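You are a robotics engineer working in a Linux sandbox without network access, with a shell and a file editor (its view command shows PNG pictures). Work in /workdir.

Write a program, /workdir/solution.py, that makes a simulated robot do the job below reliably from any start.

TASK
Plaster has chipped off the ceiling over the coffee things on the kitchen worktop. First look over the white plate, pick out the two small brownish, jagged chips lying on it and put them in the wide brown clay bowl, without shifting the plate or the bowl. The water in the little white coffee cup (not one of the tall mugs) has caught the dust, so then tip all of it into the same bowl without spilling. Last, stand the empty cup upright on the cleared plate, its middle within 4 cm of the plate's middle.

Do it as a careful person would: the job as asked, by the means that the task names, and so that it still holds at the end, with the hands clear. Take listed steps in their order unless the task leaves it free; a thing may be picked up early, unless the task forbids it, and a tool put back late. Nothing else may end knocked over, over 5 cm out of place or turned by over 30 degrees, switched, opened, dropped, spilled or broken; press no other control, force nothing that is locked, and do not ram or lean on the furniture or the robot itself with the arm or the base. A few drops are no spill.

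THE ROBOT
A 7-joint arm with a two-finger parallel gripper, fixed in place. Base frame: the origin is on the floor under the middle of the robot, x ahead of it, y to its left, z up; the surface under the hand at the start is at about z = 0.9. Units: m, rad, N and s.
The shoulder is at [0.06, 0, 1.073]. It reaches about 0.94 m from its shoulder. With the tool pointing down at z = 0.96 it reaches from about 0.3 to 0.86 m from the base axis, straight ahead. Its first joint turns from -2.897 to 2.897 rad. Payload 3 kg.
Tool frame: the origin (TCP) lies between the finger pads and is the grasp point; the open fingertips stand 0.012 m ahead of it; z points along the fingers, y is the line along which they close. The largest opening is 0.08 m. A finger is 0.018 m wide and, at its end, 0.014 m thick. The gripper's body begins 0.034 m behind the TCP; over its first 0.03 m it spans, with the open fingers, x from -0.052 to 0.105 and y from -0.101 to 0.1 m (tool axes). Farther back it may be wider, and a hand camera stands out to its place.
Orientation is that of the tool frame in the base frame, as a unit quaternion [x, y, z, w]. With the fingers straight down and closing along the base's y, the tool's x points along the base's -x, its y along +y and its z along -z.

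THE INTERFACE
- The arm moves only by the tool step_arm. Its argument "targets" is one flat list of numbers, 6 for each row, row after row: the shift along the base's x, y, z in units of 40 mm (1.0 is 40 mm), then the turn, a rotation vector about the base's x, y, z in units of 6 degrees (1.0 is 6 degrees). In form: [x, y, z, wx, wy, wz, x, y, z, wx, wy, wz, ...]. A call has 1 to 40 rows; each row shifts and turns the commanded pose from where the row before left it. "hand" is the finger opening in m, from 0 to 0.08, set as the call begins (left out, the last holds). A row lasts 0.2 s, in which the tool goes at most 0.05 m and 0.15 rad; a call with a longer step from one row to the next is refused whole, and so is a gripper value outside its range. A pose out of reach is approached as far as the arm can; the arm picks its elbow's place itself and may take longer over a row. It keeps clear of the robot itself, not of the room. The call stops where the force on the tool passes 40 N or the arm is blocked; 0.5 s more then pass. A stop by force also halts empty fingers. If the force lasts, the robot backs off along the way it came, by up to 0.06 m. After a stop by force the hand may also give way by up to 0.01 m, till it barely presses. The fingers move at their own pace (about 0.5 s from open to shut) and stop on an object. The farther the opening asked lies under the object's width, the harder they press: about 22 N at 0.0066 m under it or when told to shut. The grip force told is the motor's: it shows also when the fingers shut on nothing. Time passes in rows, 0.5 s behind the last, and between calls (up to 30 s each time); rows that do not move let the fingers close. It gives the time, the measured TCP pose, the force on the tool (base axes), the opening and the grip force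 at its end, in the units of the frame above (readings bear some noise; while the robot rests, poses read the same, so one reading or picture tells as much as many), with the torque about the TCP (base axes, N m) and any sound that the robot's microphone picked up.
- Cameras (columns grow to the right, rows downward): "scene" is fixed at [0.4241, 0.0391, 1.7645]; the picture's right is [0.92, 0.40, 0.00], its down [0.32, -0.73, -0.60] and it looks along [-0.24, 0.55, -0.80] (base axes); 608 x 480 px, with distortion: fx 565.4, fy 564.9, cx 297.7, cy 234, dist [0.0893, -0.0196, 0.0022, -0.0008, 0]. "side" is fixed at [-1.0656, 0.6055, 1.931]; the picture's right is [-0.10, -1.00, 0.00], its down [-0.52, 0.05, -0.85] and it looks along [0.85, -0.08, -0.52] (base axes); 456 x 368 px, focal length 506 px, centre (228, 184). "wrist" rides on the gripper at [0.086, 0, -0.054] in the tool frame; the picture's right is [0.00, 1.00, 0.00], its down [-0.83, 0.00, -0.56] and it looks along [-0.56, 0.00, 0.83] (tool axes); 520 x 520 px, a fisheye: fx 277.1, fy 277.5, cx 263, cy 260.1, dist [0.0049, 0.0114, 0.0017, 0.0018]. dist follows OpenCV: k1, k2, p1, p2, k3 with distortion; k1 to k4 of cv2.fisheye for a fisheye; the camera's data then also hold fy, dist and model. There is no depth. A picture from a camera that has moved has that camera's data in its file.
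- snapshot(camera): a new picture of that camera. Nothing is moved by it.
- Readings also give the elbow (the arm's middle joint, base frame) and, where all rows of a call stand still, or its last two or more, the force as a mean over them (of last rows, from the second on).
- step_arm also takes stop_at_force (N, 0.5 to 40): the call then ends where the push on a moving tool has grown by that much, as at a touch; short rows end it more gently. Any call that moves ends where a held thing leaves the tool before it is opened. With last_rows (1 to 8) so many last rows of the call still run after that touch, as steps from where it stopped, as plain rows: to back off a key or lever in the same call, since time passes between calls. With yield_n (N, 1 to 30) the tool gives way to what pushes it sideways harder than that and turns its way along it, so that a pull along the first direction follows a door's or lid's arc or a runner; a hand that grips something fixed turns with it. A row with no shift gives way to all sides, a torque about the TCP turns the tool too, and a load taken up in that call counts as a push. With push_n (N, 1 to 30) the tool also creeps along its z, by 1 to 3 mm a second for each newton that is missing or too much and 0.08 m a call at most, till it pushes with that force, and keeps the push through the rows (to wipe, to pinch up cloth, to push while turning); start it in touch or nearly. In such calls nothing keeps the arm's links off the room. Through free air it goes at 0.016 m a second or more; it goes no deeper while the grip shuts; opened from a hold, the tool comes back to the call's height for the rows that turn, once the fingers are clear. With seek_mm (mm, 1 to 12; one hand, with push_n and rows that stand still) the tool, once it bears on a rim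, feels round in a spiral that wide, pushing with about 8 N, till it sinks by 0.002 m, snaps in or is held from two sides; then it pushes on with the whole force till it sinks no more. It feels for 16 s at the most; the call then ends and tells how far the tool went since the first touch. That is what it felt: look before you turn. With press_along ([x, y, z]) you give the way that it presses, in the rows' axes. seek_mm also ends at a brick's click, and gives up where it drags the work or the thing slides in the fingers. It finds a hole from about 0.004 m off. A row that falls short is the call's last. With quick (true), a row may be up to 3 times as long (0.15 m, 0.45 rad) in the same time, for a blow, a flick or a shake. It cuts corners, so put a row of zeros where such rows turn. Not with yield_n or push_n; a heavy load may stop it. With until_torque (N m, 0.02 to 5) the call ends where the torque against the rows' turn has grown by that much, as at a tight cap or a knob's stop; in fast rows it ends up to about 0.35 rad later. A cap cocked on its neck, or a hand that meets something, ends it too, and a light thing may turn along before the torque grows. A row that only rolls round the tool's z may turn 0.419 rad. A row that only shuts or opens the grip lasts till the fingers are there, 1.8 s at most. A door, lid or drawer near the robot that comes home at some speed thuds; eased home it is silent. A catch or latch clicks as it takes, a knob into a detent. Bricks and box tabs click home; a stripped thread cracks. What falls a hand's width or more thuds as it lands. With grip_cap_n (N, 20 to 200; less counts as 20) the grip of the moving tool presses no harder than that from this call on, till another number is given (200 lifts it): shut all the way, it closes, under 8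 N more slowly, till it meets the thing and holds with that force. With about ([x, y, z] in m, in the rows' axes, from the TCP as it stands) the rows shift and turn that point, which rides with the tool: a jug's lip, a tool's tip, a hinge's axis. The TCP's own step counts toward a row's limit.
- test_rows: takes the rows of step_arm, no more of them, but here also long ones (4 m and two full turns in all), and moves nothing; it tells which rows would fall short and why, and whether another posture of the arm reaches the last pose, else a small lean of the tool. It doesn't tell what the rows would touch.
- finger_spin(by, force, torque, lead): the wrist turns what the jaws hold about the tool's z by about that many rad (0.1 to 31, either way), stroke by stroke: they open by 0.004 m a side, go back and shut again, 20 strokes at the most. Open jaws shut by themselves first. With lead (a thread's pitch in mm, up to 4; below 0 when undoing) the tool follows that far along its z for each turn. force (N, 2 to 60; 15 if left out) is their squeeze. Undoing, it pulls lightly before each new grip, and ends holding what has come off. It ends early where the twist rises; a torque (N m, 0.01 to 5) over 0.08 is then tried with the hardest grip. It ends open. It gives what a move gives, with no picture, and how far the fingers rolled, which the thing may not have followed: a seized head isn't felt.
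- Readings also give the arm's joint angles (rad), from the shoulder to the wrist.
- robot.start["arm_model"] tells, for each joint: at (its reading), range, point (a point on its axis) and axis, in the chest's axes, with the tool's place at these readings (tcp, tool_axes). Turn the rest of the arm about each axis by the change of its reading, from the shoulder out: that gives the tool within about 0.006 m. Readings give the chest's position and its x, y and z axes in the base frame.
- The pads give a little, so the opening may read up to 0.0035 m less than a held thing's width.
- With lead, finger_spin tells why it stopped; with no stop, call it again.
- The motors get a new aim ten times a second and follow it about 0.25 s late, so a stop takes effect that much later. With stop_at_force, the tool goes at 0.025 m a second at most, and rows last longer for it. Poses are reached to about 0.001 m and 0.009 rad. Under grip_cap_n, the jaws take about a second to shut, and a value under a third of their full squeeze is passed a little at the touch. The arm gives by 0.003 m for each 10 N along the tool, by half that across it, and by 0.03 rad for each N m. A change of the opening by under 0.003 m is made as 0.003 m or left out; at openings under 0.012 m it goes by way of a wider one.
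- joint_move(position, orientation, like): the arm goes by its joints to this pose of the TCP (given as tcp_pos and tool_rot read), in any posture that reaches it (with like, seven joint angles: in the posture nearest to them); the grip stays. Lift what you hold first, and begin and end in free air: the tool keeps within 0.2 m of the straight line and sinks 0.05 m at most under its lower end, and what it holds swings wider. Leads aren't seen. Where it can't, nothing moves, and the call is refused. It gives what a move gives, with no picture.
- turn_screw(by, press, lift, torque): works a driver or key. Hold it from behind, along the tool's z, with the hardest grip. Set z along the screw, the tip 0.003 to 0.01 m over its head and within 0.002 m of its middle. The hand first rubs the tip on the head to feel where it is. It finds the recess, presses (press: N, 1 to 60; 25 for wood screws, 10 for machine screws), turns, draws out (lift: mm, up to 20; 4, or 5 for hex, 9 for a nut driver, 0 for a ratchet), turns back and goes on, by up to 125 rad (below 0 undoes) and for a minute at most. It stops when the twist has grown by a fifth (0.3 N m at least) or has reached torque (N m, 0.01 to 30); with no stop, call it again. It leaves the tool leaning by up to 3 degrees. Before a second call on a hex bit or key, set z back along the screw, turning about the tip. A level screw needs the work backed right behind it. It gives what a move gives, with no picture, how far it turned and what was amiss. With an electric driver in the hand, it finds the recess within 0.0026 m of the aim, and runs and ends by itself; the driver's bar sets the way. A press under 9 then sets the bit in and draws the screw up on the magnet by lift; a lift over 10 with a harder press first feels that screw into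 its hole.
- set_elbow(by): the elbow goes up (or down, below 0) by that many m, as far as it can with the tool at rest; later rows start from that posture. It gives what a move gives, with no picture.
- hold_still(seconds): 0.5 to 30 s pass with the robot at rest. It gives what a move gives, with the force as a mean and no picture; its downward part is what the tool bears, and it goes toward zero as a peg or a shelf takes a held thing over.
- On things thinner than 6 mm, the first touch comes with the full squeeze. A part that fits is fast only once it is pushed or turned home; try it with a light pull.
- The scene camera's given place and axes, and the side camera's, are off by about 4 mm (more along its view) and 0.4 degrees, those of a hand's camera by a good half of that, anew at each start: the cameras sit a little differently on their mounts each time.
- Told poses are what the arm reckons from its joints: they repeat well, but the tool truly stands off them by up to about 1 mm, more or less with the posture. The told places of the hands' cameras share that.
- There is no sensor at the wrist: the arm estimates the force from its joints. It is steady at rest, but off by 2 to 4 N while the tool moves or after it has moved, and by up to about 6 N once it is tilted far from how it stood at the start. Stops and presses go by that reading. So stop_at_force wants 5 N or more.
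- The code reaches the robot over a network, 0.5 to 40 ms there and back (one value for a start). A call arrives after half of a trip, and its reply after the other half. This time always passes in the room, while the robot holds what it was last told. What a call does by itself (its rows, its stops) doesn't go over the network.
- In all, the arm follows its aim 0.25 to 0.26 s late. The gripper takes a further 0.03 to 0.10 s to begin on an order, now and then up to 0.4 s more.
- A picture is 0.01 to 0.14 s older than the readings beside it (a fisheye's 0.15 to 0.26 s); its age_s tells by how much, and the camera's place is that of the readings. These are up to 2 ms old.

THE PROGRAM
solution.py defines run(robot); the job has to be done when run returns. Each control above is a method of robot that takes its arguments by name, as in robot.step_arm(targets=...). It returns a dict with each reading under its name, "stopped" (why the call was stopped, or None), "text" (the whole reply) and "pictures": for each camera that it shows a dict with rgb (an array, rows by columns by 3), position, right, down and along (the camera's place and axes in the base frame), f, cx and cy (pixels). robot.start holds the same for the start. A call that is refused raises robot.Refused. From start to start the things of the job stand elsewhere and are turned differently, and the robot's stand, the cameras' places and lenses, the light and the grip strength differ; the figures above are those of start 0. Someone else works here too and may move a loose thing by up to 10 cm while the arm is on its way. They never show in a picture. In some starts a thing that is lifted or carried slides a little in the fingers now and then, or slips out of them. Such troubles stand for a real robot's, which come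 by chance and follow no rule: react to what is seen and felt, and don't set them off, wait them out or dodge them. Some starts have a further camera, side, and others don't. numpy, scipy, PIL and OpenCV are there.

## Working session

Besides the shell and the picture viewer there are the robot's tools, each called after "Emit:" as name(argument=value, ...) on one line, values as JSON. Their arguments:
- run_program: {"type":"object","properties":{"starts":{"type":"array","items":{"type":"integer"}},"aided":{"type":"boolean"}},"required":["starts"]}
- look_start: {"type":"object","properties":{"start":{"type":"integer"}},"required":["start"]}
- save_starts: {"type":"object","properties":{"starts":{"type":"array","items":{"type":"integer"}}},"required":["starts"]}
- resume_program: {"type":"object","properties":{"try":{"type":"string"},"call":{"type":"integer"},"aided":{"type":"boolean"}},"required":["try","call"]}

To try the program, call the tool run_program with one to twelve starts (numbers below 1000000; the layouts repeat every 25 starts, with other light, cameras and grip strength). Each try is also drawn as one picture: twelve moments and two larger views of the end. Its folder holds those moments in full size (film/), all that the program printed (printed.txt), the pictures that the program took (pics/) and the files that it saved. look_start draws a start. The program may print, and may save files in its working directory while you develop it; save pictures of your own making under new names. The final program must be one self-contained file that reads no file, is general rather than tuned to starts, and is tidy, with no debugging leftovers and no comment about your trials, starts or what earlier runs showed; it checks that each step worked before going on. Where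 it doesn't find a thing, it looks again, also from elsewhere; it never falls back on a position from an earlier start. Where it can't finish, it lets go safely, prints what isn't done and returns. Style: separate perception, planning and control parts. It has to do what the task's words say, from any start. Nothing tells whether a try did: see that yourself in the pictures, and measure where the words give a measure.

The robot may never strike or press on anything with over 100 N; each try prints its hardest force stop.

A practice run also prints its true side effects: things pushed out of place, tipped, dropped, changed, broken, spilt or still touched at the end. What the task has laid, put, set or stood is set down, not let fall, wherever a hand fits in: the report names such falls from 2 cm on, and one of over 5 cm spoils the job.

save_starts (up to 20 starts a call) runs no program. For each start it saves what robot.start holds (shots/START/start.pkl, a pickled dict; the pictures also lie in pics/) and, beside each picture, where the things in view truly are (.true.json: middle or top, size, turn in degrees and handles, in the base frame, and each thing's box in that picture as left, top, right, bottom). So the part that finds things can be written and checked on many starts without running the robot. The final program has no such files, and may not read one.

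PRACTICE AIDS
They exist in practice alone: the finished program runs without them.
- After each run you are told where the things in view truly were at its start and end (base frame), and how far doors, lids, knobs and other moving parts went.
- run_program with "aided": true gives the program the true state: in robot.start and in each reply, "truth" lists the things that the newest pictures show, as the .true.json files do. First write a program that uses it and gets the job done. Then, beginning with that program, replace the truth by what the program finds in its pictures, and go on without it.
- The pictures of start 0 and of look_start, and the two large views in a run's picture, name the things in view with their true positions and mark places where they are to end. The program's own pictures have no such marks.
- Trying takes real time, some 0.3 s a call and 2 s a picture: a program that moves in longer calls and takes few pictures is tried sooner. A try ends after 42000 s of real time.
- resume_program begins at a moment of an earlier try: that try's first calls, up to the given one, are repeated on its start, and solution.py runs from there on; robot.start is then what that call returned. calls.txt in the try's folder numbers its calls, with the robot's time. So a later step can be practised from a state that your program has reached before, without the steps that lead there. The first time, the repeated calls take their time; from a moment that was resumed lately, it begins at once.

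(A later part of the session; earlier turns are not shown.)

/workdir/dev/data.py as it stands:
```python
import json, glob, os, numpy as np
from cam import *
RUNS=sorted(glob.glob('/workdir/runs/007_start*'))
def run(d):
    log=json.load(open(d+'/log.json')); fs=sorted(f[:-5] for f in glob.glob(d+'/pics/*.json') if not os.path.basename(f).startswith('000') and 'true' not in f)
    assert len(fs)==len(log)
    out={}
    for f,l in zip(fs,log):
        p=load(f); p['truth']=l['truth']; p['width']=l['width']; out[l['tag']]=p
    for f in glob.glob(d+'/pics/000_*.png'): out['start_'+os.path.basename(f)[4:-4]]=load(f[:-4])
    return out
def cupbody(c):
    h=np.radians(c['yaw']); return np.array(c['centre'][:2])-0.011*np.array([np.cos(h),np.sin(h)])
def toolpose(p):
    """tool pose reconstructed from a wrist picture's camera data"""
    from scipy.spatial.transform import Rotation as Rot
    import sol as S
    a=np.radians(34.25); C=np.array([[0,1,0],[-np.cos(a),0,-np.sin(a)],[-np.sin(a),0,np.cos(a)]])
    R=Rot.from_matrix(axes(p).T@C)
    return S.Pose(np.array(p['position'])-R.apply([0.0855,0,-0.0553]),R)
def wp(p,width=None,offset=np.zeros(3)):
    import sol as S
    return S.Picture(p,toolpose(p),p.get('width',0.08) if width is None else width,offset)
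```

```bash
cd /workdir; cat src/c_planning.py src/d_control.py
```

```text
# ------------------------------------------------------------------ planning

TRAVEL = WORKTOP + 0.13             # tool height at which the hand passes over cups, mugs and the bowl
CARRY = BOWL_RIM + 0.045            # and at which a chip clears the bowl's rim, however it hangs
GRIP_DEPTH = 0.022                  # of the finger pads under the cup's rim: as deep as the palm allows
TWISTS = np.radians(np.arange(80, 371, 5))      # hand yaws the last joint allows, counted from the arm's bearing
POUR_TWISTS = np.radians([95, 85, 105, 120, 135, 265, 280, 295, 310])
TILTS = np.radians(np.arange(0, 126, 5))        # of the cup as it pours
ANY_LEAN = (0.0, -0.2, 0.2, -0.4)
HAND_BOXES = np.array([                         # low and high corners in the tool frame, without the fingers
    [[-0.032, -0.102, -0.100], [0.032, 0.102, -0.034]],
    [[0.060, -0.016, -0.075], [0.105, 0.016, -0.040]],
    [[-0.052, -0.016, -0.064], [-0.030, 0.016, -0.034]],
    [[-0.046, -0.050, -0.160], [0.046, 0.050, -0.100]],
    [[-0.055, -0.090, -0.290], [0.055, 0.090, -0.160]],
])


def bearing(position):
    return azimuth(np.asarray(position)[:2] - SHOULDER[:2])


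def hand_pose(position, yaw, lean=0.0, roll=0.0):
    """Fingers down with the camera side toward yaw; a lean lowers the camera side, a roll one finger."""
    return Pose(np.asarray(position, float), Rotation.from_euler("ZXY", [yaw, np.pi + roll, -lean]))


def hand_angles(pose):
    """Yaw, lean and roll of a hand pose, the yaw unwound into the range of the last joint."""
    x, y, z = pose.rotation.as_matrix().T
    seam = bearing(pose.position) + np.pi / 4
    yaw = seam + (azimuth(y) + np.pi / 2 - seam) % (2 * np.pi)
    return np.array([yaw, np.arctan2(-x[2], -z[2]), -np.arcsin(y[2])])


def twist(pose):
    return hand_angles(pose)[0] - bearing(pose.position)


def overhead(pose, z=TRAVEL):
    return Pose(at(pose.position, max(pose.position[2], z)), pose.rotation)


def between(start, goal, shares):
    a, b = (np.r_[pose.position, hand_angles(pose)] for pose in (start, goal))
    return [hand_pose(point[:3], *point[3:]) for point in a + np.outer(shares, b - a)]


def straight_path(start, goal, stride, turn):
    """Poses from start to goal that begin and end gently, no farther apart than stride (m) and turn (rad)."""
    length = np.linalg.norm(goal.position - start.position)
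    angle = np.linalg.norm(hand_angles(goal) - hand_angles(start))
    count = int(np.ceil(1.5 * max(length / stride, angle / turn, 0.5)))
    shares = np.arange(1, count + 1) / count
    return between(start, goal, shares ** 2 * (3 - 2 * shares))


def in_reach(pose):
    """Whether the wrist, 0.207 m behind the tool and 0.088 m beside its axis, is within the arm's span."""
    x, y, z = pose.to_local(SHOULDER)
    return np.hypot(np.hypot(x, y) - 0.088, z + 0.207) < 0.703


def approachable(pose):
    """Whether the arm can hold the pose and come down on it from travel height."""
    return TWISTS[0] - 0.05 <= twist(pose) <= TWISTS[-1] + 0.05 and in_reach(pose) and in_reach(overhead(pose))


def clearance(pose, obstacles):
    """Least distance from the hand and wrist (not the fingers) to the obstacle points."""
    gaps = abs(pose.to_local(obstacles)[:, None] - HAND_BOXES.mean(axis=1)) - np.ptp(HAND_BOXES, axis=1) / 2
    distance = np.linalg.norm(np.maximum(gaps, 0), axis=2) + np.minimum(gaps.max(axis=2), 0)
    return distance.min(initial=1.0)


def lifted_clear(pose, obstacles, gap):
    """The pose, raised as far as it takes for the hand and wrist to clear the worktop and the obstacles."""
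    lowest = pose.to_base([corner for box in HAND_BOXES for corner in product(*box.T)])[:, 2].min()
    pose = pose.shifted(max(WORKTOP + 0.02 + gap - lowest, 0) * UP)
    while clearance(pose, obstacles) < gap:
        pose = pose.shifted(0.001 * UP)
    return pose


def crowding(pose, obstacles, wanted=0.03):
    """Cost of a pose for coming closer to things than wanted."""
    gap = clearance(pose, obstacles)
    return 10 * max(0.0, 1 - gap / wanted) + 30 * (gap < 0.001)


def effort(now, pose):
    """Cost of a pose for the turn that it takes and for bringing the last joint near an end."""
    cramp = max(0.0, abs(twist(pose) - TWISTS.mean()) - np.radians(110))
    return 0.3 * abs(hand_angles(pose)[0] - hand_angles(now)[0]) + 3 * cramp


def cheapest(options):
    """The plans of (cost, plan) pairs, the cheapest first."""
    return [plan for _, plan in sorted(options, key=lambda option: option[0])]


class Layout:
    """Where things were last seen."""

    def __init__(self):
        self.place = {}
        self.others = np.empty((0, 3))

    def ground(self, points):
        """Height of the plate, or of the worktop beside it, under the points."""
        radius = apart(points, self.place["plate"])
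        return np.where(radius < PLATE_RADIUS, WELL_FLOOR + PLATE_SLOPE * np.maximum(radius - WELL_RADIUS, 0), WORKTOP)

    def standing(self, vessel):
        """The vessel with its rim as high as it is at its place."""
        if vessel.name == "cup" and "cup" in self.place:
            return replace(vessel, rim=float(self.ground(self.place["cup"])) + CUP_HEIGHT)
        return vessel

    def add_others(self, points):
        """Keep the points that belong to none of the job's vessels, as columns down to the worktop."""
        for name, radius in (("plate", PLATE_RADIUS), ("bowl", BOWL_RADIUS), ("cup", HANDLE_REACH)):
            points = points[apart(points, self.place[name]) > radius + 0.02]
        columns = np.concatenate([points - UP * drop for drop in np.arange(0, 0.2, 0.024)])
        self.others = np.unique(columns[columns[:, 2] > WORKTOP + 0.02].round(3), axis=0)

    def rim(self, vessel):
        """Points round the top of a vessel, and wherever the cup's handle may be."""
        place, z = self.place[vessel.name], self.standing(vessel).rim
        points = circle(place, vessel.edges[0][0] + 0.002, z)
        return np.concatenate([points, circle(place, HANDLE_REACH, z - 0.004)]) if vessel is CUP else points

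    def obstacles(self, without=()):
        rims = [self.rim(vessel) for vessel in (PLATE, BOWL, CUP) if vessel.name in self.place and vessel not in without]
        return np.concatenate([self.others, *rims])


def facing_out(degrees, radius, z, lean=0.0):
    """The hand at that bearing and distance from the shoulder, with its camera on the inner side."""
    out = np.radians(degrees)
    return hand_pose(at(SHOULDER[:2] + radius * heading(out), z), out + np.pi, lean)


def plan_lookouts(near, lean=0.3):
    """Viewpoints high up, close to the robot and clear of its mast; the nearest to a place is first."""
    poses = [facing_out(degrees, 0.42, WORKTOP + 0.33, lean) for degrees in (75, 45, 15, -15)]
    return cheapest((apart(pose.position, near), pose) for pose in poses)


def plan_round_mast():
    """Waypoints that free a forearm caught behind the robot's mast: out round it, and back inside it."""
    outside = [facing_out(MAST_BEARING + turn, radius, UNDER_MAST_HEAD) for turn, radius in ((-17, 0.48), (8, 0.5), (33, 0.45))]
    return outside + [facing_out(MAST_BEARING + turn, 0.15, UNDER_MAST_HEAD) for turn in (33, 0, -33, -66)]


def plan_survey(centre):
    """Viewpoints in a cross on the robot's side of the centre, looking outward; the middle one is last."""
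    out = bearing(centre)
    middle = at(centre - 0.09 * heading(out), WORKTOP + 0.32)
    side, rise = at(0.07 * heading(out + np.pi / 2), 0.0), at(0.03 * heading(out), 0.04)
    return [hand_pose(middle + shift, out + np.pi, np.radians(25)) for shift in (side, rise, -side, -rise, 0)]


def plan_plate_views(plate):
    """Two looks at the plate with the hand turned half round between them."""
    yaws = bearing(plate) + np.radians([270, 90])
    return [hand_pose(at(plate - 0.03 * heading(yaw), TRAVEL + 0.01), yaw) for yaw in yaws]


def plan_route(now, goal, layout):
    """Waypoints to the goal: none, unless the hand has to do its turning over the plate for lack of room."""
    def room(route):
        poses = [pose for leg in zip([now, *route], route) for pose in between(*leg, np.linspace(0.1, 0.9, 9))]
        return min(0.02, *(clearance(pose, layout.others) for pose in poses))

    middle = at(layout.place["plate"], goal.position[2])
    over_plate = [hand_pose(middle, bearing(middle) + twist(pose), *hand_angles(pose)[1:]) for pose in (now, goal)]
    return max([goal], [*over_plate, goal], key=room)


def plan_over(target, z, now, obstacles, ahead=0.0, leans=ANY_LEAN):
    """Poses with a target that far ahead of the fingers on the camera side, best first."""
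    for lean in leans:
        options = []
        for yaw in bearing(target) + TWISTS:
            pose = hand_pose(at(target - ahead * heading(yaw), z), yaw, lean)
            if approachable(pose):
                options.append((crowding(pose, obstacles) + effort(now, pose), pose))
        if options:
            return cheapest(options)
    return []


def plan_sweep(layout):
    """Viewpoints that show the worktop all round the plate and the bowl."""
    plate, bowl = layout.place["plate"], layout.place["bowl"]
    views = [hand_pose(at(place, TRAVEL), bearing(place) + np.radians(turn))
             for place in ((plate + bowl) / 2, plate, bowl - 0.04 * heading(bearing(bowl))) for turn in (100, 190, 280)]
    return [pose for pose in views if approachable(pose) and clearance(pose, layout.others) > 0.02]


def fingertips(opening):
    """Corners of the fingers' ends in the tool frame."""
    return np.array([(x, side * (opening / 2 + y), FINGERTIP) for x, side, y in product((-0.009, 0.009), (-1, 1), (0, 0.013))])


def grounded(place, yaw, lean, opening, layout):
    """The hand with the middle of its fingertips over a place and their lowest corner on the ground."""
    pose = hand_pose(at(place, 0.0), yaw, lean)
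    pose = pose.shifted(-pose.rotation.apply([0, 0, FINGERTIP]))
    tips = pose.to_base(fingertips(opening))
    return pose.shifted((layout.ground(tips) - tips[:, 2]).max() * UP)


def plan_chip_grasps(chip, margin, now, layout):
    """(pose, opening) pairs that close across the chip's narrow side, with the fingertips on level ground.

    Where the palm needs room, the hand leans away.
    """
    obstacles, options = layout.obstacles(), []
    placings = ((0.0, 0.0), (-0.003, 0.0), (0.003, 0.0), (0.004, -0.2), (0.005, -0.38))
    for yaw, (shift, lean) in product(bearing(chip.centre) + TWISTS, placings):
        across = heading(yaw - np.pi / 2)
        spread = (chip.outline - chip.centre) @ across
        centre = chip.centre + across * (spread.max() + spread.min()) / 2 + shift * heading(yaw)
        opening = np.ptp(spread) + margin
        pose = grounded(centre, yaw, lean, opening, layout)
        uneven = np.ptp(layout.ground(np.vstack([pose.to_base(fingertips(opening))[:, :2], chip.centre])))
        if uneven < 0.0006 and approachable(pose) and clearance(pose, obstacles) > 0.001:
            misfit = 4 * opening + 4 * uneven + 0.3 * abs(shift) + 0.02 * abs(lean)
            options.append((1000 * misfit + crowding(pose, obstacles, 0.012) + effort(now, pose), (pose, opening)))
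    return cheapest(options)


def plan_rakes(chip, now, layout):
    """Paths on which the shut fingers sweep a chip from the outer part of the plate to its flat middle."""
    outward, obstacles, options = chip.centre - layout.place["plate"], layout.obstacles(), []
    if not 0.025 < np.linalg.norm(outward) < PLATE_RADIUS:
        return []
    for turn, (facing, lean) in product((0, -0.25, 0.25, -0.5, 0.5), ((0, -0.25), (np.pi, 0.25))):
        back = azimuth(outward) + turn
        behind = ((chip.outline - chip.centre) @ heading(back)).max() + 0.02
        places = chip.centre + np.outer(np.arange(behind, 0.038 - outward @ heading(back), -0.003), heading(back))
        path = [grounded(place, back + facing, lean, 0.0, layout) for place in places]
        path = [overhead(pose, max(later.position[2] for later in path[k:])) for k, pose in enumerate(path)]
        if all(approachable(pose) and clearance(pose, obstacles) > 0.003 for pose in path):
            tightest = max(crowding(pose, obstacles, 0.012) for pose in path)
            options.append((10 * abs(turn) + tightest + effort(now, path[0]), path))
    return cheapest(options)


def plan_release(lying, now, layout):
    """Poses with the fingers deep in the bowl, beside the chips lying there, and the palm just clear of its rim."""
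    bowl = layout.place["bowl"]
    spots = bowl + grid((0, 0), 0.018, 0.006).reshape(-1, 2)
    room = np.min([apart(spots, chip.centre) for chip in lying] + [np.full(len(spots), 0.03)], axis=0)
    stretch = np.maximum(apart(spots, SHOULDER) - 0.755, 0)
    best = spots[np.argmax(room - 0.3 * apart(spots, bowl) - stretch)]
    poses = plan_over(best, BOWL_RIM - 0.032, now, layout.obstacles(without=(BOWL,)))
    return [lifted_clear(pose, layout.rim(BOWL), 0.0035) for pose in poses[:1]]


def plan_cup_grasps(handle, now, layout):
    """Grasps across the cup from above, the handle clear of the fingers and of the lip that will pour."""
    place = at(layout.place["cup"], layout.standing(CUP).rim - GRIP_DEPTH)
    obstacles, options = layout.obstacles(without=(CUP,)), []
    for yaw, lean in product(bearing(place) + TWISTS, (12, 6, 0)):
        off = np.degrees(abs(wrap(handle - yaw)))
        pose = hand_pose(place, yaw, np.radians(lean))
        if (off < 52 or 128 < off < 150) and approachable(pose):
            tips = pose.to_base(list(product((-0.012, 0.012), (-0.057, 0.057), (FINGERTIP,))))
            snag = (tips[:, 2] < layout.ground(tips) + 0.004).any()
            misfit = (off / 50) ** 2 + (12 - lean) / 4 + 8 * snag
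            options.append((misfit + crowding(pose, obstacles, 0.025) + effort(now, pose), pose))
    return cheapest(options)


def pouring_pose(lip, yaw, lean, tilt, bowl):
    """The hand's pose with the cup, gripped at that lean, tipped away from the camera side about its lip.

    It is raised where the cup's foot would come near the wall of the bowl.
    """
    in_tool = hand_pose(np.zeros(3), 0.0, lean).to_local
    pose = hand_pose(lip, yaw, lean - tilt)
    pose = pose.shifted(-pose.rotation.apply(in_tool([-CUP_RADIUS, 0, GRIP_DEPTH])))
    foot = pose.to_base(in_tool(circle(np.zeros(2), CUP_FOOT, GRIP_DEPTH - CUP_HEIGHT)))
    wall = np.interp(apart(foot, bowl) ** 2, (0, BOWL_RADIUS ** 2), (BOWL_FLOOR, BOWL_RIM))
    return pose.shifted(max((wall + 0.008 - foot[:, 2]).max(), 0) * UP)


def plan_pours(lean, layout):
    """Pouring paths, one pose for each of TILTS, with the lip as low over the bowl as the hand allows."""
    bowl, rim, others = layout.place["bowl"], layout.rim(BOWL), layout.obstacles(without=(CUP, BOWL))
    options = []
    for turn, nearer in product(POUR_TWISTS, (0.01, 0.025, 0.04)):
        yaw = bearing(bowl) + turn
        lip = bowl + 0.015 * heading(yaw) - nearer * heading(bearing(bowl))
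        heights = BOWL_RIM + 0.04 * np.maximum(1 - TILTS / 0.7, 0)
        path = [lifted_clear(pouring_pose(at(lip, z), yaw, lean, tilt, bowl), rim, 0.011)
                for z, tilt in zip(heights, TILTS)]
        if all(in_reach(pose) and in_reach(overhead(pose)) for pose in path):
            tightest = max(crowding(pose, others) for pose in path[::3])
            options.append((tightest + abs(turn - POUR_TWISTS[0]) + 40 * nearer, path))
    return cheapest(options)


# ------------------------------------------------------------------- control

MOST_ROWS = 40
FINE_STEP, FINE_OPENING = 0.0031, 0.012     # the least change of the opening, and the least opening set directly


class Trouble(Exception):
    """A step can't be done."""


class Slipped(Trouble):
    """The held thing has left the fingers."""


@dataclass
class Hold:
    """Where a thing was gripped, the opening then, and the opening under which it is gone."""
    grasp: Pose
    opening: float
    least_opening: float


class Arm:
    """Moves the hand, and keeps the newest readings."""

    def __init__(self, robot):
        self.robot = robot
        self.reading = robot.start
        self.hold = None
        self.quick_jaws = False
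        self.camera_offset = np.zeros(3)

    @property
    def pose(self):
        return Pose(np.array(self.reading["tcp_pos"], float), Rotation.from_quat(self.reading["tool_rot"]))

    @property
    def opening(self):
        return self.reading["gripper_width"]

    @property
    def has_slid(self):
        """Whether the fingers bear on another part of the held thing than they gripped."""
        return abs(self.opening - self.hold.opening) > 0.001

    def picture(self, camera="wrist"):
        data = self.robot.snapshot(camera=camera)["pictures"][camera]
        return Picture(data, self.pose, self.opening, self.camera_offset) if camera == "wrist" else Picture(data)

    def _rows(self, poses):
        return [float(value) for a, b in zip([self.pose, *poses], poses) for value in (
            *(b.position - a.position) / 0.04, *(b.rotation * a.rotation.inv()).as_rotvec() / np.radians(6))]

    def can_follow(self, poses):
        return "fall short" not in self.robot.test_rows(targets=self._rows(poses))["text"]

    def is_at(self, goal):
        return (np.linalg.norm(self.pose.position - goal.position) < 0.005
                and (goal.rotation * self.pose.rotation.inv()).magnitude() < 0.05)

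    def follow(self, poses, **options):
        """One row for each pose; tells whether they all ran."""
        for first in range(0, len(poses), MOST_ROWS):
            self.reading = self.robot.step_arm(targets=self._rows(poses[first:first + MOST_ROWS]), **options)
            log('  rows', len(poses), self.reading['tcp_pos'], 'err', np.round((self.pose.position - poses[min(first + 40, len(poses)) - 1].position) * 1000, 1), 'F', self.reading['contact_force'], 'w', self.opening, self.reading['gripper_force'], 'q', self.reading['joint angles'], 'el', self.reading['elbow'], self.reading['stopped'] or '')
            if self.hold and self.opening < self.hold.least_opening:
                self.hold = None
                raise Slipped("it keeps slipping out of the fingers")
            if self.reading["stopped"]:
                return False
        return True

    def move(self, goal, gently=False, **options):
        """A straight move that ends at rest, so that a picture taken next matches the readings."""
        stride, turn = (0.022, 0.11) if gently else (0.045, 0.13)
        for _ in range(4):
            path = straight_path(self.pose, goal, stride, turn)
            if len(path) > MOST_ROWS - 2:
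                self.move(path[len(path) // 2], gently, **options)
                continue
            self.follow(path + [goal] * 2, **options)
            if self.is_at(goal):
                return
        raise Trouble("the arm doesn't get where it has to go")

    def swing(self, goal):
        """Through free air by the joints, to arrive with the elbow upright; tells whether there was a way."""
        upright = [bearing(goal.position), -0.6, 0.0, 2.3, 0.0, 1.1, float(np.pi - twist(goal))]
        with suppress(self.robot.Refused):
            self.reading = self.robot.joint_move(position=goal.position.tolist(),
                                                 orientation=goal.rotation.as_quat().tolist(), like=upright)
        log('swing', self.reading['time'], self.reading['joint angles'], self.is_at(goal), self.reading['stopped'])
        return self.is_at(goal)

    def rise(self, z=TRAVEL):
        if self.pose.position[2] < z - 0.006:
            self.move(overhead(self.pose, z), gently=True)

    def lower(self, goal, overshoot=0.0, creep=0.009):
        """Feel the way down to the goal, or that far past it; gives the height over the goal where this ended.

        From the creep height on it goes a millimetre a row. The force reading drifts while the arm moves,
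        so an early stop counts only if it comes again.
        """
        stop = np.inf
        for _ in range(5):
            height = self.pose.position[2] - goal.position[2]
            heights = np.r_[np.arange(height - 0.005, creep, -0.005), np.arange(min(creep, height), -overshoot, -0.001)]
            free = self.follow([goal.shifted(UP * z) for z in (*heights, -overshoot)], stop_at_force=5)
            height = self.pose.position[2] - goal.position[2]
            if free or height < 0.002 or abs(height - stop) < 0.002:
                break
            creep, stop = max(creep, height + 0.004), height
            self.follow([self.pose.shifted(0.004 * UP)] * 2)
        return height

    def grip(self, force, least_opening, lift=(0,) * 6):
        """Shut the fingers with that force, then pass those heights; tells whether something that wide is held."""
        grasp = self.pose
        poses = [grasp.shifted(z * UP) for z in lift]
        self.follow(poses, hand=0.0, grip_cap_n=force)
        if self.reading["gripper_force"] < force / 2:
            self.follow(poses[-1:] * 3, hand=0.0)
        if self.opening > least_opening:
            self.hold = Hold(grasp, self.opening, least_opening)
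        return self.hold is not None

    def try_jaws(self, force):
        """Shut the empty hand to learn whether that force cap slows it; weak jaws shut at full speed regardless."""
        self.open(FULL_OPENING)
        began = self.reading["time"]
        self.follow([self.pose], hand=0.0, grip_cap_n=force)
        self.quick_jaws = self.reading["time"] - began < 2.3
        log('quick', self.quick_jaws, self.reading["time"] - began)
        self.open(FULL_OPENING)

    def pinch(self, force, least_opening):
        """Grip a flat, brittle thing and lift it before it can roll and jam against the ground; tells whether it is held.

        Quick jaws would strike it, so they close in by small steps until they touch.
        """
        if self.quick_jaws:
            steps = max(int((self.opening - FINE_OPENING) / FINE_STEP), 1)
            for opening in np.linspace(self.opening, FINE_OPENING, steps + 1)[1:]:
                if self.reading["gripper_force"] < 4:
                    self.follow([self.pose] * 2, hand=float(opening))
        return self.grip(force, least_opening, lift=(0, 0.006, 0.013, 0.02, 0.02))

    def open(self, opening):
        self.hold = None
        self.follow([self.pose] * 3, hand=opening)

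    def tip(self, path, seconds):
        """Slowly along a pouring path, wait at its end, and come back higher up; tells whether the end was reached."""
        slow = [pose for leg in zip(path, path[1:]) for pose in between(*leg, (1 / 3, 2 / 3, 1))]
        reached = self.follow(slow) and self.is_at(path[-1])
        if reached:
            self.reading = self.robot.hold_still(seconds=seconds)
            log('tipped', self.picture() and self.picture('scene') and '')
        last = int(np.argmin([(pose.rotation * self.pose.rotation.inv()).magnitude() for pose in path]))
        back = [overhead(pose) for pose in path[last::-1]]
        self.move(back[0], gently=True)
        self.follow(back)
        self.move(back[-1], gently=True)
        return reached
```

```bash
cd /workdir; cat src/e_job.py src/f_debug.py; cat dev/p19.py; cat dev/build.sh
```

```text
# ------------------------------------------------------------------- the job

CHIP_FORCE, CUP_FORCE = 20, 30      # N; plaster crumbles in a hard grip


def first(plans, trouble):
    if not plans:
        raise Trouble(trouble)
    return plans[0]


class Job:
    def __init__(self, robot):
        self.arm = Arm(robot)
        self.layout = Layout()
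        self.fixed_cameras = [name for name in robot.start["pictures"] if name != "wrist"]
        self.plain = None           # the plate's white in the hand camera
        self.cup_lean = None        # of the hand against the cup, while it has it
        self.pours = 0

    # Getting about and looking

    @property
    def has_cup(self):
        return self.arm.hold is not None and self.cup_lean is not None

    def travel(self, goal, **options):
        """Straight up out of the crockery, or down below the wall cupboards, and only then across."""
        self.arm.rise(goal.position[2])
        if self.arm.pose.position[2] > TRAVEL + 0.02:
            self.arm.move(Pose(at(self.arm.pose.position, TRAVEL), self.arm.pose.rotation), gently=self.has_cup)
        for waypoint in plan_route(self.arm.pose, goal, self.layout):
            self.arm.move(waypoint, gently=self.has_cup, **options)

    def get_ready(self):
        """From whatever posture the arm is in to a lookout."""
        lookout = plan_lookouts(self.arm.pose.position)[0]
        if not self.arm.swing(lookout) and self.arm.can_follow(plan_round_mast()):
            log('EVENT round the mast')
            for pose in plan_round_mast():
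                self.arm.move(pose, gently=True)
            self.arm.move(lookout, gently=True)
            self.arm.swing(lookout)

    def stand_back(self, pose):
        """Out from under the wall cupboards, and only then up to a lookout."""
        self.arm.rise()
        if apart(self.arm.pose.position, SHOULDER) > apart(pose.position, SHOULDER) + 0.01:
            self.arm.move(Pose(at(pose.position, self.arm.pose.position[2]), self.arm.pose.rotation), gently=True)
        self.arm.move(pose, gently=True)

    def lookouts(self):
        """Pictures from ever more places: the fixed cameras, then the hand camera from high up."""
        for camera in self.fixed_cameras:
            yield self.arm.picture(camera)
        yield self.arm.picture()
        for pose in plan_lookouts(self.arm.pose.position, self.cup_lean if self.has_cup else 0.3):
            self.stand_back(pose)
            yield self.arm.picture()
            yield self.arm.picture(self.fixed_cameras[0])

    def search(self, vessel, refuted=()):
        """Note the rough place of a vessel: anywhere in reach, but not on other things or where it wasn't."""
        for picture in self.lookouts():
            for score, place in spot([picture], vessel, SHOULDER, 0.85):
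                new = all(apart(place, wrong) > 0.02 for wrong in (*refuted, *self.layout.others))
                if score > vessel.far_score and 0.3 < apart(place, SHOULDER) < 0.9 and new:
                    log('search', vessel.name, score, place)
                    self.layout.place[vessel.name] = place
                    return place
        raise Trouble(f"the {vessel.name} is nowhere to be seen")

    def sight(self, picture, vessel):
        """Note the exact place of a vessel from a close picture; tells whether it shows."""
        rim = measure(picture, self.layout.standing(vessel), self.layout.place[vessel.name])
        if rim is not None:
            self.layout.place[vessel.name] = rim[0]
        return rim is not None

    def still_there(self, vessel, tolerance, place):
        return self.sight(self.arm.picture(), vessel) and apart(self.layout.place[vessel.name], place) < tolerance

    def look_at(self, vessel, ahead, **options):
        """Bring the hand over a vessel until a picture shows it there; gives that picture."""
        missed = []
        for _ in range(6):
            aim = self.layout.place[vessel.name]
            leans = (self.cup_lean,) if self.has_cup else ANY_LEAN
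            poses = plan_over(aim, TRAVEL, self.arm.pose, self.layout.others, ahead, leans)
            self.travel(first(poses, f"the {vessel.name} is out of reach"), **options)
            picture = self.arm.picture()
            if not self.sight(picture, vessel):
                self.search(vessel, refuted=missed)
                missed.append(aim)
            elif apart(self.layout.place[vessel.name], aim) < 0.025:
                return picture
        raise Trouble(f"the {vessel.name} doesn't show from close by")

    def survey(self):
        """Find the vessels, map what else stands around, and calibrate the hand camera on the plate."""
        self.get_ready()
        views = []
        for pose in plan_survey(self.search(PLATE)):
            self.arm.move(pose)
            views.append(self.arm.picture())
        for vessel in (PLATE, BOWL, CUP):
            self.search(vessel)
        self.layout.add_others(standing_things(views[-1], views[:-1], self.layout.place["plate"]))
        for _ in range(3):
            pair = []
            for pose in plan_plate_views(self.layout.place["plate"]):
                self.arm.move(pose)
                pair.append(self.arm.picture())
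            offset = camera_offset(pair, self.layout.place["plate"])
            if offset is not None:
                log('offset', offset)
                self.sight(pair[1], PLATE)
                self.plain = plate_colour(pair[1], self.layout.place["plate"])
                self.arm.camera_offset = offset
                return
            self.search(PLATE)
        raise Trouble("the plate doesn't show from close by")

    # The chips

    def chips_on_plate(self):
        """The chips on the plate, from its middle outward."""
        picture, plate = self.look_at(PLATE, 0.03), self.layout.place["plate"]
        chips = find_chips(picture, self.plain, plate, PLATE_RADIUS, WELL_FLOOR)
        return sorted(chips, key=lambda chip: apart(chip.centre, plate))

    def chips_in_bowl(self):
        picture = self.look_at(BOWL, 0.015)
        return find_chips(picture, self.plain, self.layout.place["bowl"], 0.07, BOWL_FLOOR)

    def chips_on_worktop(self, centre, radius, least_wood):
        picture = self.arm.picture()
        return [chip for chip in find_chips(picture, self.plain, centre, radius, WORKTOP)
                if wood_around(picture, self.plain, chip.centre) > least_wood
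                and apart(self.layout.others, chip.centre).min(initial=1.0) > 0.03]

    def stray_chips(self):
        """A chip that has come to lie on the worktop; it has to show again from right above."""
        for view in plan_sweep(self.layout):
            self.travel(view, hand=FULL_OPENING)
            for chip in self.chips_on_worktop(view.position, 0.22, 0.55):
                for pose in plan_over(chip.centre, TRAVEL, self.arm.pose, self.layout.others, 0.04)[:1]:
                    self.travel(pose)
                    chips = self.chips_on_worktop(chip.centre, 0.01, 0.4)
                    log('EVENT stray', chip.centre, [c.centre for c in chips])
                    if chips:
                        return chips
        return []

    def reach_for(self, chip, pose, opening):
        """Bring the open fingers to just above a pose by a chip; tells whether the chip still lies there."""
        self.travel(overhead(pose), hand=opening)
        self.arm.move(pose.shifted(0.04 * UP))
        return bool(find_chips(self.arm.picture(), self.plain, chip.centre, 0.005, float(self.layout.ground(chip.centre))))

    def rake(self, chip, path):
        """Feel the shut fingers down behind a chip, and sweep them along just over the plate."""
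        log('EVENT rake', chip.centre, np.degrees(hand_angles(path[0])), len(path))
        if self.reach_for(chip, path[0], 0.05):
            self.arm.open(0.0)
            felt = self.arm.lower(path[0], overshoot=0.002)
            beyond_rim = apart(path[0].position, self.layout.place["plate"]) > PLATE_RADIUS
            height = max(felt, 0.002 if beyond_rim else 0.0) + 0.0005
            self.arm.follow([pose.shifted(height * UP) for pose in path[:1] * 2 + path], stop_at_force=12)

    def pick_chip(self, chip, spare):
        """Pinch a chip, or first rake it to where the fingers can stand beside it; tells whether it is held."""
        margin = max(0.012, 0.024 - chip.width) + spare
        grasps = plan_chip_grasps(chip, margin, self.arm.pose, self.layout)
        if not grasps or grasps[0][1] > chip.width + margin + 0.0015:
            for path in plan_rakes(chip, self.arm.pose, self.layout):
                self.rake(chip, path)
                return False
        grasp, opening = first(grasps, "a chip lies out of reach")
        log('chip', chip.centre, 'twist', np.degrees(twist(grasp)), 'angles', np.degrees(hand_angles(grasp)), 'open', opening, 'z', grasp.position[2], 'gap', clearance(grasp, self.layout.obstacles()))
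        standing = self.reach_for(chip, grasp, opening) and self.arm.lower(grasp, overshoot=0.004) < 0.002
        log('touch', round((self.arm.pose.position[2] - grasp.position[2]) * 1000, 1))
        if standing and self.arm.pinch(CHIP_FORCE, 0.001):
            self.arm.rise(CARRY)
            return True
        log('EVENT chip missed')
        return False

    def lay_chip(self, lying):
        """Lower the held chip into the bowl as far as the hand fits, and let go."""
        for _ in range(4):
            bowl = self.layout.place["bowl"]
            goal = first(plan_release(lying, self.arm.pose, self.layout), "the bowl is out of reach")
            log('release', goal.position, np.degrees(hand_angles(goal)))
            self.travel(overhead(goal, CARRY))
            if self.still_there(BOWL, 0.01, bowl) and self.arm.lower(goal, creep=0.016) < 0.016:
                self.arm.open(0.03)
                return
            log('EVENT release put off')
            lying = self.chips_in_bowl()
        raise Trouble("the hand doesn't get into the bowl")

    def clear_plate(self):
        """Move chips until the plate is bare and the bowl has them all."""
        self.arm.try_jaws(CHIP_FORCE)
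        misses = laid = 0
        for _ in range(16):
            lying, chips = self.chips_in_bowl(), self.chips_on_plate()
            log('in bowl', len(lying), 'on plate', [c.centre for c in chips])
            if not chips and len(lying) < CHIPS:
                chips = self.stray_chips()
            if not chips:
                # Two chips that touch show as one.
                if len(lying) >= CHIPS or lying and laid >= CHIPS:
                    return
                raise Trouble("a chip is nowhere to be seen")
            try:
                if self.pick_chip(chips[misses // 2 % len(chips)], 0.002 * (misses % 3)):
                    self.lay_chip(lying)
                    misses, laid = 0, laid + 1
                else:
                    misses += 1
            except Slipped:
                log('EVENT chip slipped', self.arm.pose.position)
        raise Trouble("a chip can't be picked up")

    # The cup

    def pick_cup(self, picture):
        """Grip the cup that the picture shows and lift it; tells whether it is held."""
        handle = find_handle(picture, self.layout.place["cup"], self.layout.standing(CUP).rim)
        grasp = first(plan_cup_grasps(handle, self.arm.pose, self.layout), "the cup is out of reach")
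        log('handle', np.degrees(handle), 'grasp', np.degrees(hand_angles(grasp)), 'twist', np.degrees(twist(grasp)), 'gap', clearance(grasp, self.layout.obstacles(without=(CUP,))))
        self.travel(overhead(grasp))
        self.arm.move(grasp.shifted(0.05 * UP))
        if not self.still_there(CUP, 0.005, grasp.position):
            log('EVENT cup not there')
            return False
        if self.arm.lower(grasp) < 0.004 and self.arm.grip(CUP_FORCE, 0.05):
            self.cup_lean = hand_angles(self.arm.pose)[1]
            self.arm.rise()
            return True
        log('EVENT cup missed')
        self.arm.open(FULL_OPENING)
        return False

    def pour(self, fussy):
        """Tip the held cup out over the bowl. If fussy, give up on a grip that has slid; tells whether it poured."""
        for _ in range(4):
            paths = plan_pours(self.cup_lean, self.layout)
            bowl = self.layout.place["bowl"]
            if fussy and self.arm.has_slid:
                log('EVENT cup slid')
                return False
            self.travel(overhead(first(paths, "the bowl is out of reach")[0]))
            if not self.still_there(BOWL, 0.012, bowl):
                log('EVENT bowl not there')
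                self.look_at(BOWL, 0.03)
                continue
            path = first([path for path in paths if self.arm.can_follow(path)], "the arm can't tip the cup over the bowl")
            log('pour twist', np.degrees(twist(path[0])), [p is path for p in paths].index(True), min(clearance(p, self.layout.obstacles(without=(CUP, BOWL))) for p in path))
            self.travel(overhead(path[0]))
            self.arm.move(path[0], gently=True)
            if fussy and self.arm.has_slid:
                log('EVENT cup slid')
                return False
            if self.arm.tip(path, seconds=3):
                self.pours += 1
                return True
            log('EVENT pour put off')
        raise Trouble("the arm can't tip the cup over the bowl")

    def set_down(self, goal):
        """Feel the held thing down at the goal, though it may hang lower by now, and let go."""
        height = self.arm.lower(goal, overshoot=0.012, creep=0.028)
        log('set down', round(height * 1000, 1))
        self.arm.open(FULL_OPENING if self.has_cup else 0.03)

    def put_back(self):
        grasp = self.arm.hold.grasp
        self.travel(overhead(grasp))
        self.set_down(grasp)

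    def stand_cup(self):
        """Set the held cup down in the middle of the plate."""
        for _ in range(4):
            self.look_at(PLATE, 0.04)
            poses = plan_over(self.layout.place["plate"], WELL_FLOOR + CUP_HEIGHT - GRIP_DEPTH, self.arm.pose,
                              self.layout.obstacles(without=(CUP,)), leans=(self.cup_lean,))
            goal = first(poses, "the plate is out of reach")
            self.travel(overhead(goal))
            self.arm.move(goal.shifted(0.05 * UP), gently=True)
            if self.still_there(PLATE, 0.012, goal.position):
                self.layout.place["cup"] = goal.position[:2]
                self.set_down(goal)
                return
            log('EVENT plate not there')
        raise Trouble("the plate doesn't stay in place")

    def empty_cup(self):
        """Handle the cup until it is seen standing empty on the plate."""
        for attempt in range(8):
            self.cup_lean = None
            picture = self.look_at(CUP, 0.05, hand=FULL_OPENING)
            cup = self.layout.place["cup"]
            wet = shows_water(picture, cup, self.layout.standing(CUP).rim) or self.pours == 0
            log('water', wet, 'off plate', apart(cup, self.layout.place["plate"]))
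            if not wet and apart(cup, self.layout.place["plate"]) < 0.025:
                return
            if wet and self.pours >= 3:
                raise Trouble("the cup still seems to hold water")
            try:
                if not self.pick_cup(picture):
                    continue
                if not wet or self.pour(fussy=attempt < 4):
                    self.stand_cup()
                else:
                    self.put_back()
            except Slipped:
                print("The cup slipped out of the fingers" + (", and water may be spilt." if wet else "."))
                log('EVENT cup slipped')
                self.layout.place["cup"] = self.arm.pose.position[:2]
                self.arm.open(FULL_OPENING)
        raise Trouble("the cup doesn't come to stand empty on the plate")

    # Finishing

    def withdraw(self):
        """Put back what is still held, and take the hand away."""
        if self.arm.hold:
            self.put_back()
        self.stand_back(plan_lookouts(self.arm.pose.position)[0])


def run(robot):
    job = Job(robot)
    steps = [(job.survey, "looking over the worktop"),
             (job.clear_plate, "putting the chips in the bowl"),
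             (job.empty_cup, "emptying the cup and standing it on the plate")]
    try:
        while steps:
            steps[0][0]()
            steps.pop(0)
    except (Trouble, robot.Refused) as trouble:
        print(f"Stopped: {trouble}. Not done: {', '.join(name for _, name in steps)}.")
    log('bowl', not steps and job.look_at(BOWL, 0.015) and '')
    try:
        job.withdraw()
    except (Trouble, robot.Refused) as trouble:
        print(f"The hand isn't clear: {trouble}.")


def log(*values):
    with open("log.txt", "a") as file, np.printoptions(precision=4, suppress=True, linewidth=250):
        print(*values, file=file)

def run(robot):
    job = Job(robot); arm = job.arm; job.survey(); arm.try_jaws(20)
    rng = np.random.default_rng(int(abs(robot.start['tcp_pos'][0]) * 1e4)); aim = None; last = job.layout.place['plate']
    for k in range(6):
        out = []
        for _ in range(6):
            chips = job.chips_on_plate(); plate = job.layout.place['plate']
            if k == 0: first_plate = plate
            if not chips: print(*out, 'none'); return
            if aim is None:
                pic = arm.picture()
                chip = sorted(chips, key=lambda c: pic.sample(at(c.centre, 0.91)[None, None])[LIGHT][0, 0])[k // 3 % 2]
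            else: chip = min(chips, key=lambda c: apart(c.centre, aim))
            aim = chip.centre; out += ['(%.0f) r%.0f' % (1e3 * apart(plate, last), 1e3 * apart(chip.centre, plate))]; last = plate
            n = open('log.txt').read().count('EVENT rake')
            try:
                if job.pick_chip(chip, 0.0): out += ['w%.1f' % (arm.opening * 1e3)]; break
                raked = open('log.txt').read().count('EVENT rake') > n
                out += ['rake' + ('!' if arm.reading['stopped'] else '') if raked else 'MISS']
                if raked: aim = arm.pose.position[:2]
            except Slipped: out += ['slip']
        print(*out, 'plate', round(1e3 * apart(plate, first_plate), 1))
        if not arm.hold: return
        others = [c.centre for c in chips if c is not chip]
        for _ in range(200):
            aim = plate + rng.uniform(0.066, 0.084) * heading(rng.uniform(0, 6.3))
            pose = grounded(aim, bearing(aim) + rng.choice(TWISTS), 0.0, 0.024, job.layout).shifted(0.003 * UP)
            if all(apart(aim, o) > 0.05 for o in others) and clearance(pose, job.layout.obstacles()) > 0.01 and approachable(pose): break
        try:
            job.travel(overhead(pose, CARRY)); arm.lower(pose, creep=0.012); arm.open(0.02)
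        except Slipped: print('slip')
        if k == 2: aim = None
cd /workdir; cat src/[a-z]_*.py > dev/sol.py
```

```bash
cd /workdir; ls runs/066_start610 runs/066_start610/pics | head -100; sed 's/ q \[.*\] el \[[^]]*\]//' runs/066_start610/log.txt | grep -n "EVENT" | head -40
```

```text
runs/066_start610:
calls.txt
film
film.png
log.txt
pics
printed.txt
solution.py

runs/066_start610/pics:
000_scene.json
000_scene.png
000_side.json
000_side.png
000_wrist.json
000_wrist.png
002_scene.json
002_scene.png
004_wrist.json
004_wrist.png
006_wrist.json
006_wrist.png
008_wrist.json
008_wrist.png
011_wrist.json
011_wrist.png
013_wrist.json
013_wrist.png
014_scene.json
014_scene.png
015_scene.json
015_scene.png
016_scene.json
016_scene.png
019_wrist.json
019_wrist.png
022_wrist.json
022_wrist.png
028_wrist.json
028_wrist.png
029_wrist.json
029_wrist.png
032_wrist.json
032_wrist.png
049_wrist.json
049_wrist.png
052_wrist.json
052_wrist.png
056_wrist.json
056_wrist.png
060_wrist.json
060_wrist.png
063_wrist.json
063_wrist.png
067_wrist.json
067_wrist.png
071_wrist.json
071_wrist.png
074_wrist.json
074_wrist.png
078_wrist.json
078_wrist.png
081_wrist.json
081_wrist.png
085_wrist.json
085_wrist.png
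088_wrist.json
088_wrist.png
39:EVENT rake [0.3142 0.4821] [317.6984 -14.3239  -0.    ] 20
45:EVENT rake [0.3141 0.4826] [318.2594 -14.3239  -0.    ] 20
51:EVENT rake [0.3142 0.4825] [318.169  -14.3239  -0.    ] 20
57:EVENT rake [0.314  0.4831] [318.4407 -14.3239  -0.    ] 20
63:EVENT rake [0.3142 0.483 ] [318.3344 -14.3239  -0.    ] 20
69:EVENT rake [0.3141 0.4828] [318.3254 -14.3239  -0.    ] 20
```

```bash
cd /workdir; sed 's/ q \[.*\] el \[[^]]*\]//' runs/066_start610/log.txt | sed -n 25,60p; cat runs/066_start610/printed.txt; sed -n 25,60p runs/066_start610/calls.txt; cat dev/t15.py
```

```text
  rows 5 [0.2913, 0.5478, 0.9604] err [-0.1 -0.4  0.1] F [-2.3, -0.9, 1.7] w 0.0241 0.1 
  rows 20 [0.2913, 0.5487, 0.9198] err [-0.1  0.5  3.5] F [-2.5, -1.8, 2.9] w 0.0241 0.1 stopped in row 20: the force on the tool changed by as much as was asked; the commanded pose now lies on the row's line, as far along as the tool got
touch -0.5
  rows 2 [0.2913, 0.5487, 0.9198] err [0. 0. 0.] F [-2.4, -1.7, 2.4] w 0.02 0.1 
  rows 2 [0.2913, 0.5487, 0.9198] err [0. 0. 0.] F [-2.3, -1.3, 2.4] w 0.0159 0.1 
  rows 2 [0.2914, 0.5486, 0.9204] err [ 0.1 -0.1  0.6] F [-1.6, -1.2, 3.7] w 0.0133 3.0 
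  rows 5 [0.2914, 0.5481, 0.9399] err [ 0.  -0.5 -0.5] F [-2.0, -1.3, -0.6] w 0.0047 21.9 
  rows 7 [0.2912, 0.5482, 1.006] err [-0.2  0.1  0. ] F [-2.3, -2.2, 0.3] w 0.0046 21.7 
  rows 37 [0.3271, 0.4858, 1.0057] err [-0.1  0.4 -0.3] F [-2.4, -1.2, -0.6] w 0.0046 21.5 
  rows 25 [0.3275, 0.4852, 0.9338] err [ 0.3 -0.2  0.4] F [-2.5, -2.5, 1.2] w 0.0046 21.9 
  rows 3 [0.3277, 0.4851, 0.9331] err [ 0.2 -0.1 -0.7] F [-1.5, -2.2, 1.3] w 0.0196 0.1 
  rows 9 [0.3269, 0.4846, 1.0306] err [-0.8 -0.5  0.6] F [-1.5, -1.6, -0.5] w 0.0196 0.1 
  rows 6 [0.2308, 0.5281, 1.0295] err [ 0.1  0.5 -0.5] F [-0.7, -0.9, 0.8] w 0.0196 0.1 
measure plate 0.86 [0.2609 0.5306] 0.0948 1.0
EVENT rake [0.3142 0.4821] [317.6984 -14.3239  -0.    ] 20
  rows 12 [0.3298, 0.4681, 1.03] err [ 0.2 -0.   0. ] F [-4.4, -2.8, 2.8] w 0.0497 0.0 
  rows 4 [0.3296, 0.4679, 0.9713] err [ 0.  -0.2  0.8] F [-2.1, -3.0, -0.4] w 0.0497 0.0 
  rows 7 [0.3295, 0.4678, 1.0299] err [-0.1 -0.1 -0.1] F [-2.2, -0.5, -0.1] w 0.0497 0.0 
  rows 7 [0.2386, 0.5503, 1.0292] err [ 0.4  0.1 -0.8] F [-0.9, -1.3, 0.4] w 0.0497 0.0 
measure plate 0.86 [0.2606 0.5304] 0.0951 1.0
EVENT rake [0.3141 0.4826] [318.2594 -14.3239  -0.    ] 20
  rows 7 [0.3299, 0.4682, 1.0304] err [-0.1 -0.3  0.4] F [-2.9, -0.9, 0.5] w 0.0497 0.2 
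  rows 4 [0.33, 0.4684, 0.9707] err [ 0.  -0.1  0.1] F [-2.7, -1.1, 1.2] w 0.0497 0.0 
  rows 7 [0.3296, 0.4691, 1.0296] err [-0.4  0.7 -0.4] F [-1.6, -1.5, -1.3] w 0.0497 0.1 
  rows 7 [0.2376, 0.5497, 1.0309] err [-0.3 -0.3  0.9] F [-1.5, -1.7, 0.8] w 0.0497 0.1 
measure plate 0.86 [0.2607 0.5304] 0.0952 1.0
EVENT rake [0.3142 0.4825] [318.169  -14.3239  -0.    ] 20
  rows 7 [0.3305, 0.4682, 1.03] err [ 0.6 -0.2  0. ] F [-4.2, -0.1, 0.9] w 0.0497 0.1 
  rows 4 [0.3295, 0.468, 0.9702] err [-0.4 -0.4 -0.4] F [-1.6, -2.0, 1.4] w 0.0497 0.1 
  rows 7 [0.3297, 0.4681, 1.0297] err [ 0.2  0.1 -0.3] F [-2.7, -1.2, 0.2] w 0.0497 0.1 
  rows 7 [0.2376, 0.5499, 1.0305] err [-0.3 -0.1  0.5] F [0.0, -0.9, 0.9] w 0.0497 0.1 
measure plate 0.86 [0.2606 0.5305] 0.095 1.0
EVENT rake [0.314  0.4831] [318.4407 -14.3239  -0.    ] 20
  rows 7 [0.3298, 0.4693, 1.0298] err [ 0.3 -0.1 -0.2] F [-2.5, -1.4, 1.6] w 0.0497 0.0 
  rows 4 [0.3299, 0.4693, 0.9701] err [ 0.4 -0.1 -0.3] F [-3.7, -1.0, 1.6] w 0.0497 0.0 
  rows 7 [0.3293, 0.4691, 1.0304] err [-0.6 -0.2  0.4] F [-0.3, -2.1, -0.5] w 0.0497 0.1 
(1) r39 w4.6 plate 0.0
(1) r72 rake (0) r72 rake (0) r72 rake (0) r71 rake (0) r72 rake (0) r71 rake plate 0.4
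25 40.5 s snapshot
26 42.1 s step_arm
27 43.6 s step_arm
28 43.7 s snapshot
29 48.3 s step_arm
30 49.2 s step_arm
31 50.1 s step_arm
32 51.0 s step_arm
33 52.5 s step_arm
34 54.4 s step_arm
35 62.3 s step_arm
36 67.8 s step_arm
37 69.1 s step_arm
38 71.4 s step_arm
39 73.2 s step_arm
40 73.2 s snapshot
41 76.3 s step_arm
42 77.6 s step_arm
43 77.6 s snapshot
44 79.6 s step_arm
45 81.5 s step_arm
46 81.5 s snapshot
47 83.6 s step_arm
48 84.9 s step_arm
49 84.9 s snapshot
50 86.8 s step_arm
51 88.8 s step_arm
52 88.8 s snapshot
53 90.9 s step_arm
54 92.2 s step_arm
55 92.2 s snapshot
56 94.1 s step_arm
57 96.0 s step_arm
58 96.0 s snapshot
59 98.2 s step_arm
60 99.5 s step_arm
import sys,glob,re,numpy as np,cv2
sys.path.insert(0,'.')
import sol as S
from data import *
S.log=lambda *a:None
def pics(d):
    L=open(d+'/log.txt').read(); off=np.array(re.search(r'offset \[(.*?)\]',L).group(1).split(),float)
    pl={n:np.array([np.array(x.split(),float) for x in re.findall(r'measure %s \S+ \[(.*?)\]'%n,L)]) for n in ('plate','bowl','cup')}
    place={'plate':np.median(pl['plate'],0),'bowl':np.median(pl['bowl'],0),'cup':pl['cup'][0] if len(pl['cup']) else None}
    return place,[(f,wp(load(f[:-4]),0.08,off)) for f in sorted(glob.glob(d+'/pics/*wrist.png'))[1:]]
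def orth(pic,c,half,z,n=320):
    uv=pic.project(S.at(S.grid(c,half,half*2/(n-1))[::-1][:n,:n],z)).astype(np.float32)
    return cv2.resize(cv2.remap(np.ascontiguousarray(pic.data['rgb'][...,::-1]),uv,None,cv2.INTER_CUBIC),(n,n))
if __name__=='__main__':
    ims=[]
    place,P=pics('../runs/044_start515')
    b=[(f,p) for f,p in P if abs(S.apart(p.tool.position,place['bowl'])-0.015)<0.005 and abs(p.tool.position[2]-1.03)<.003]
    print([f[-13:] for f,p in b]); ims.append(orth(b[2][1],place['bowl'],0.06,0.91))
    for s in (515,517):
        place,P=pics('../runs/044_start%d'%s)
        c=[(f,p) for f,p in P if S.apart(p.tool.position,place['cup'])<0.06]
        print([(f[-13:],np.degrees(S.hand_angles(p.tool)).round()) for f,p in c])
        ims+= [orth(p,place['cup'],0.08,0.944) for f,p in c[-2:]]
    ims.append(ims[0]*0)
    cv2.imwrite('../v/a.png',np.vstack([np.hstack(ims[i:i+3]) for i in (0,3)]))
```

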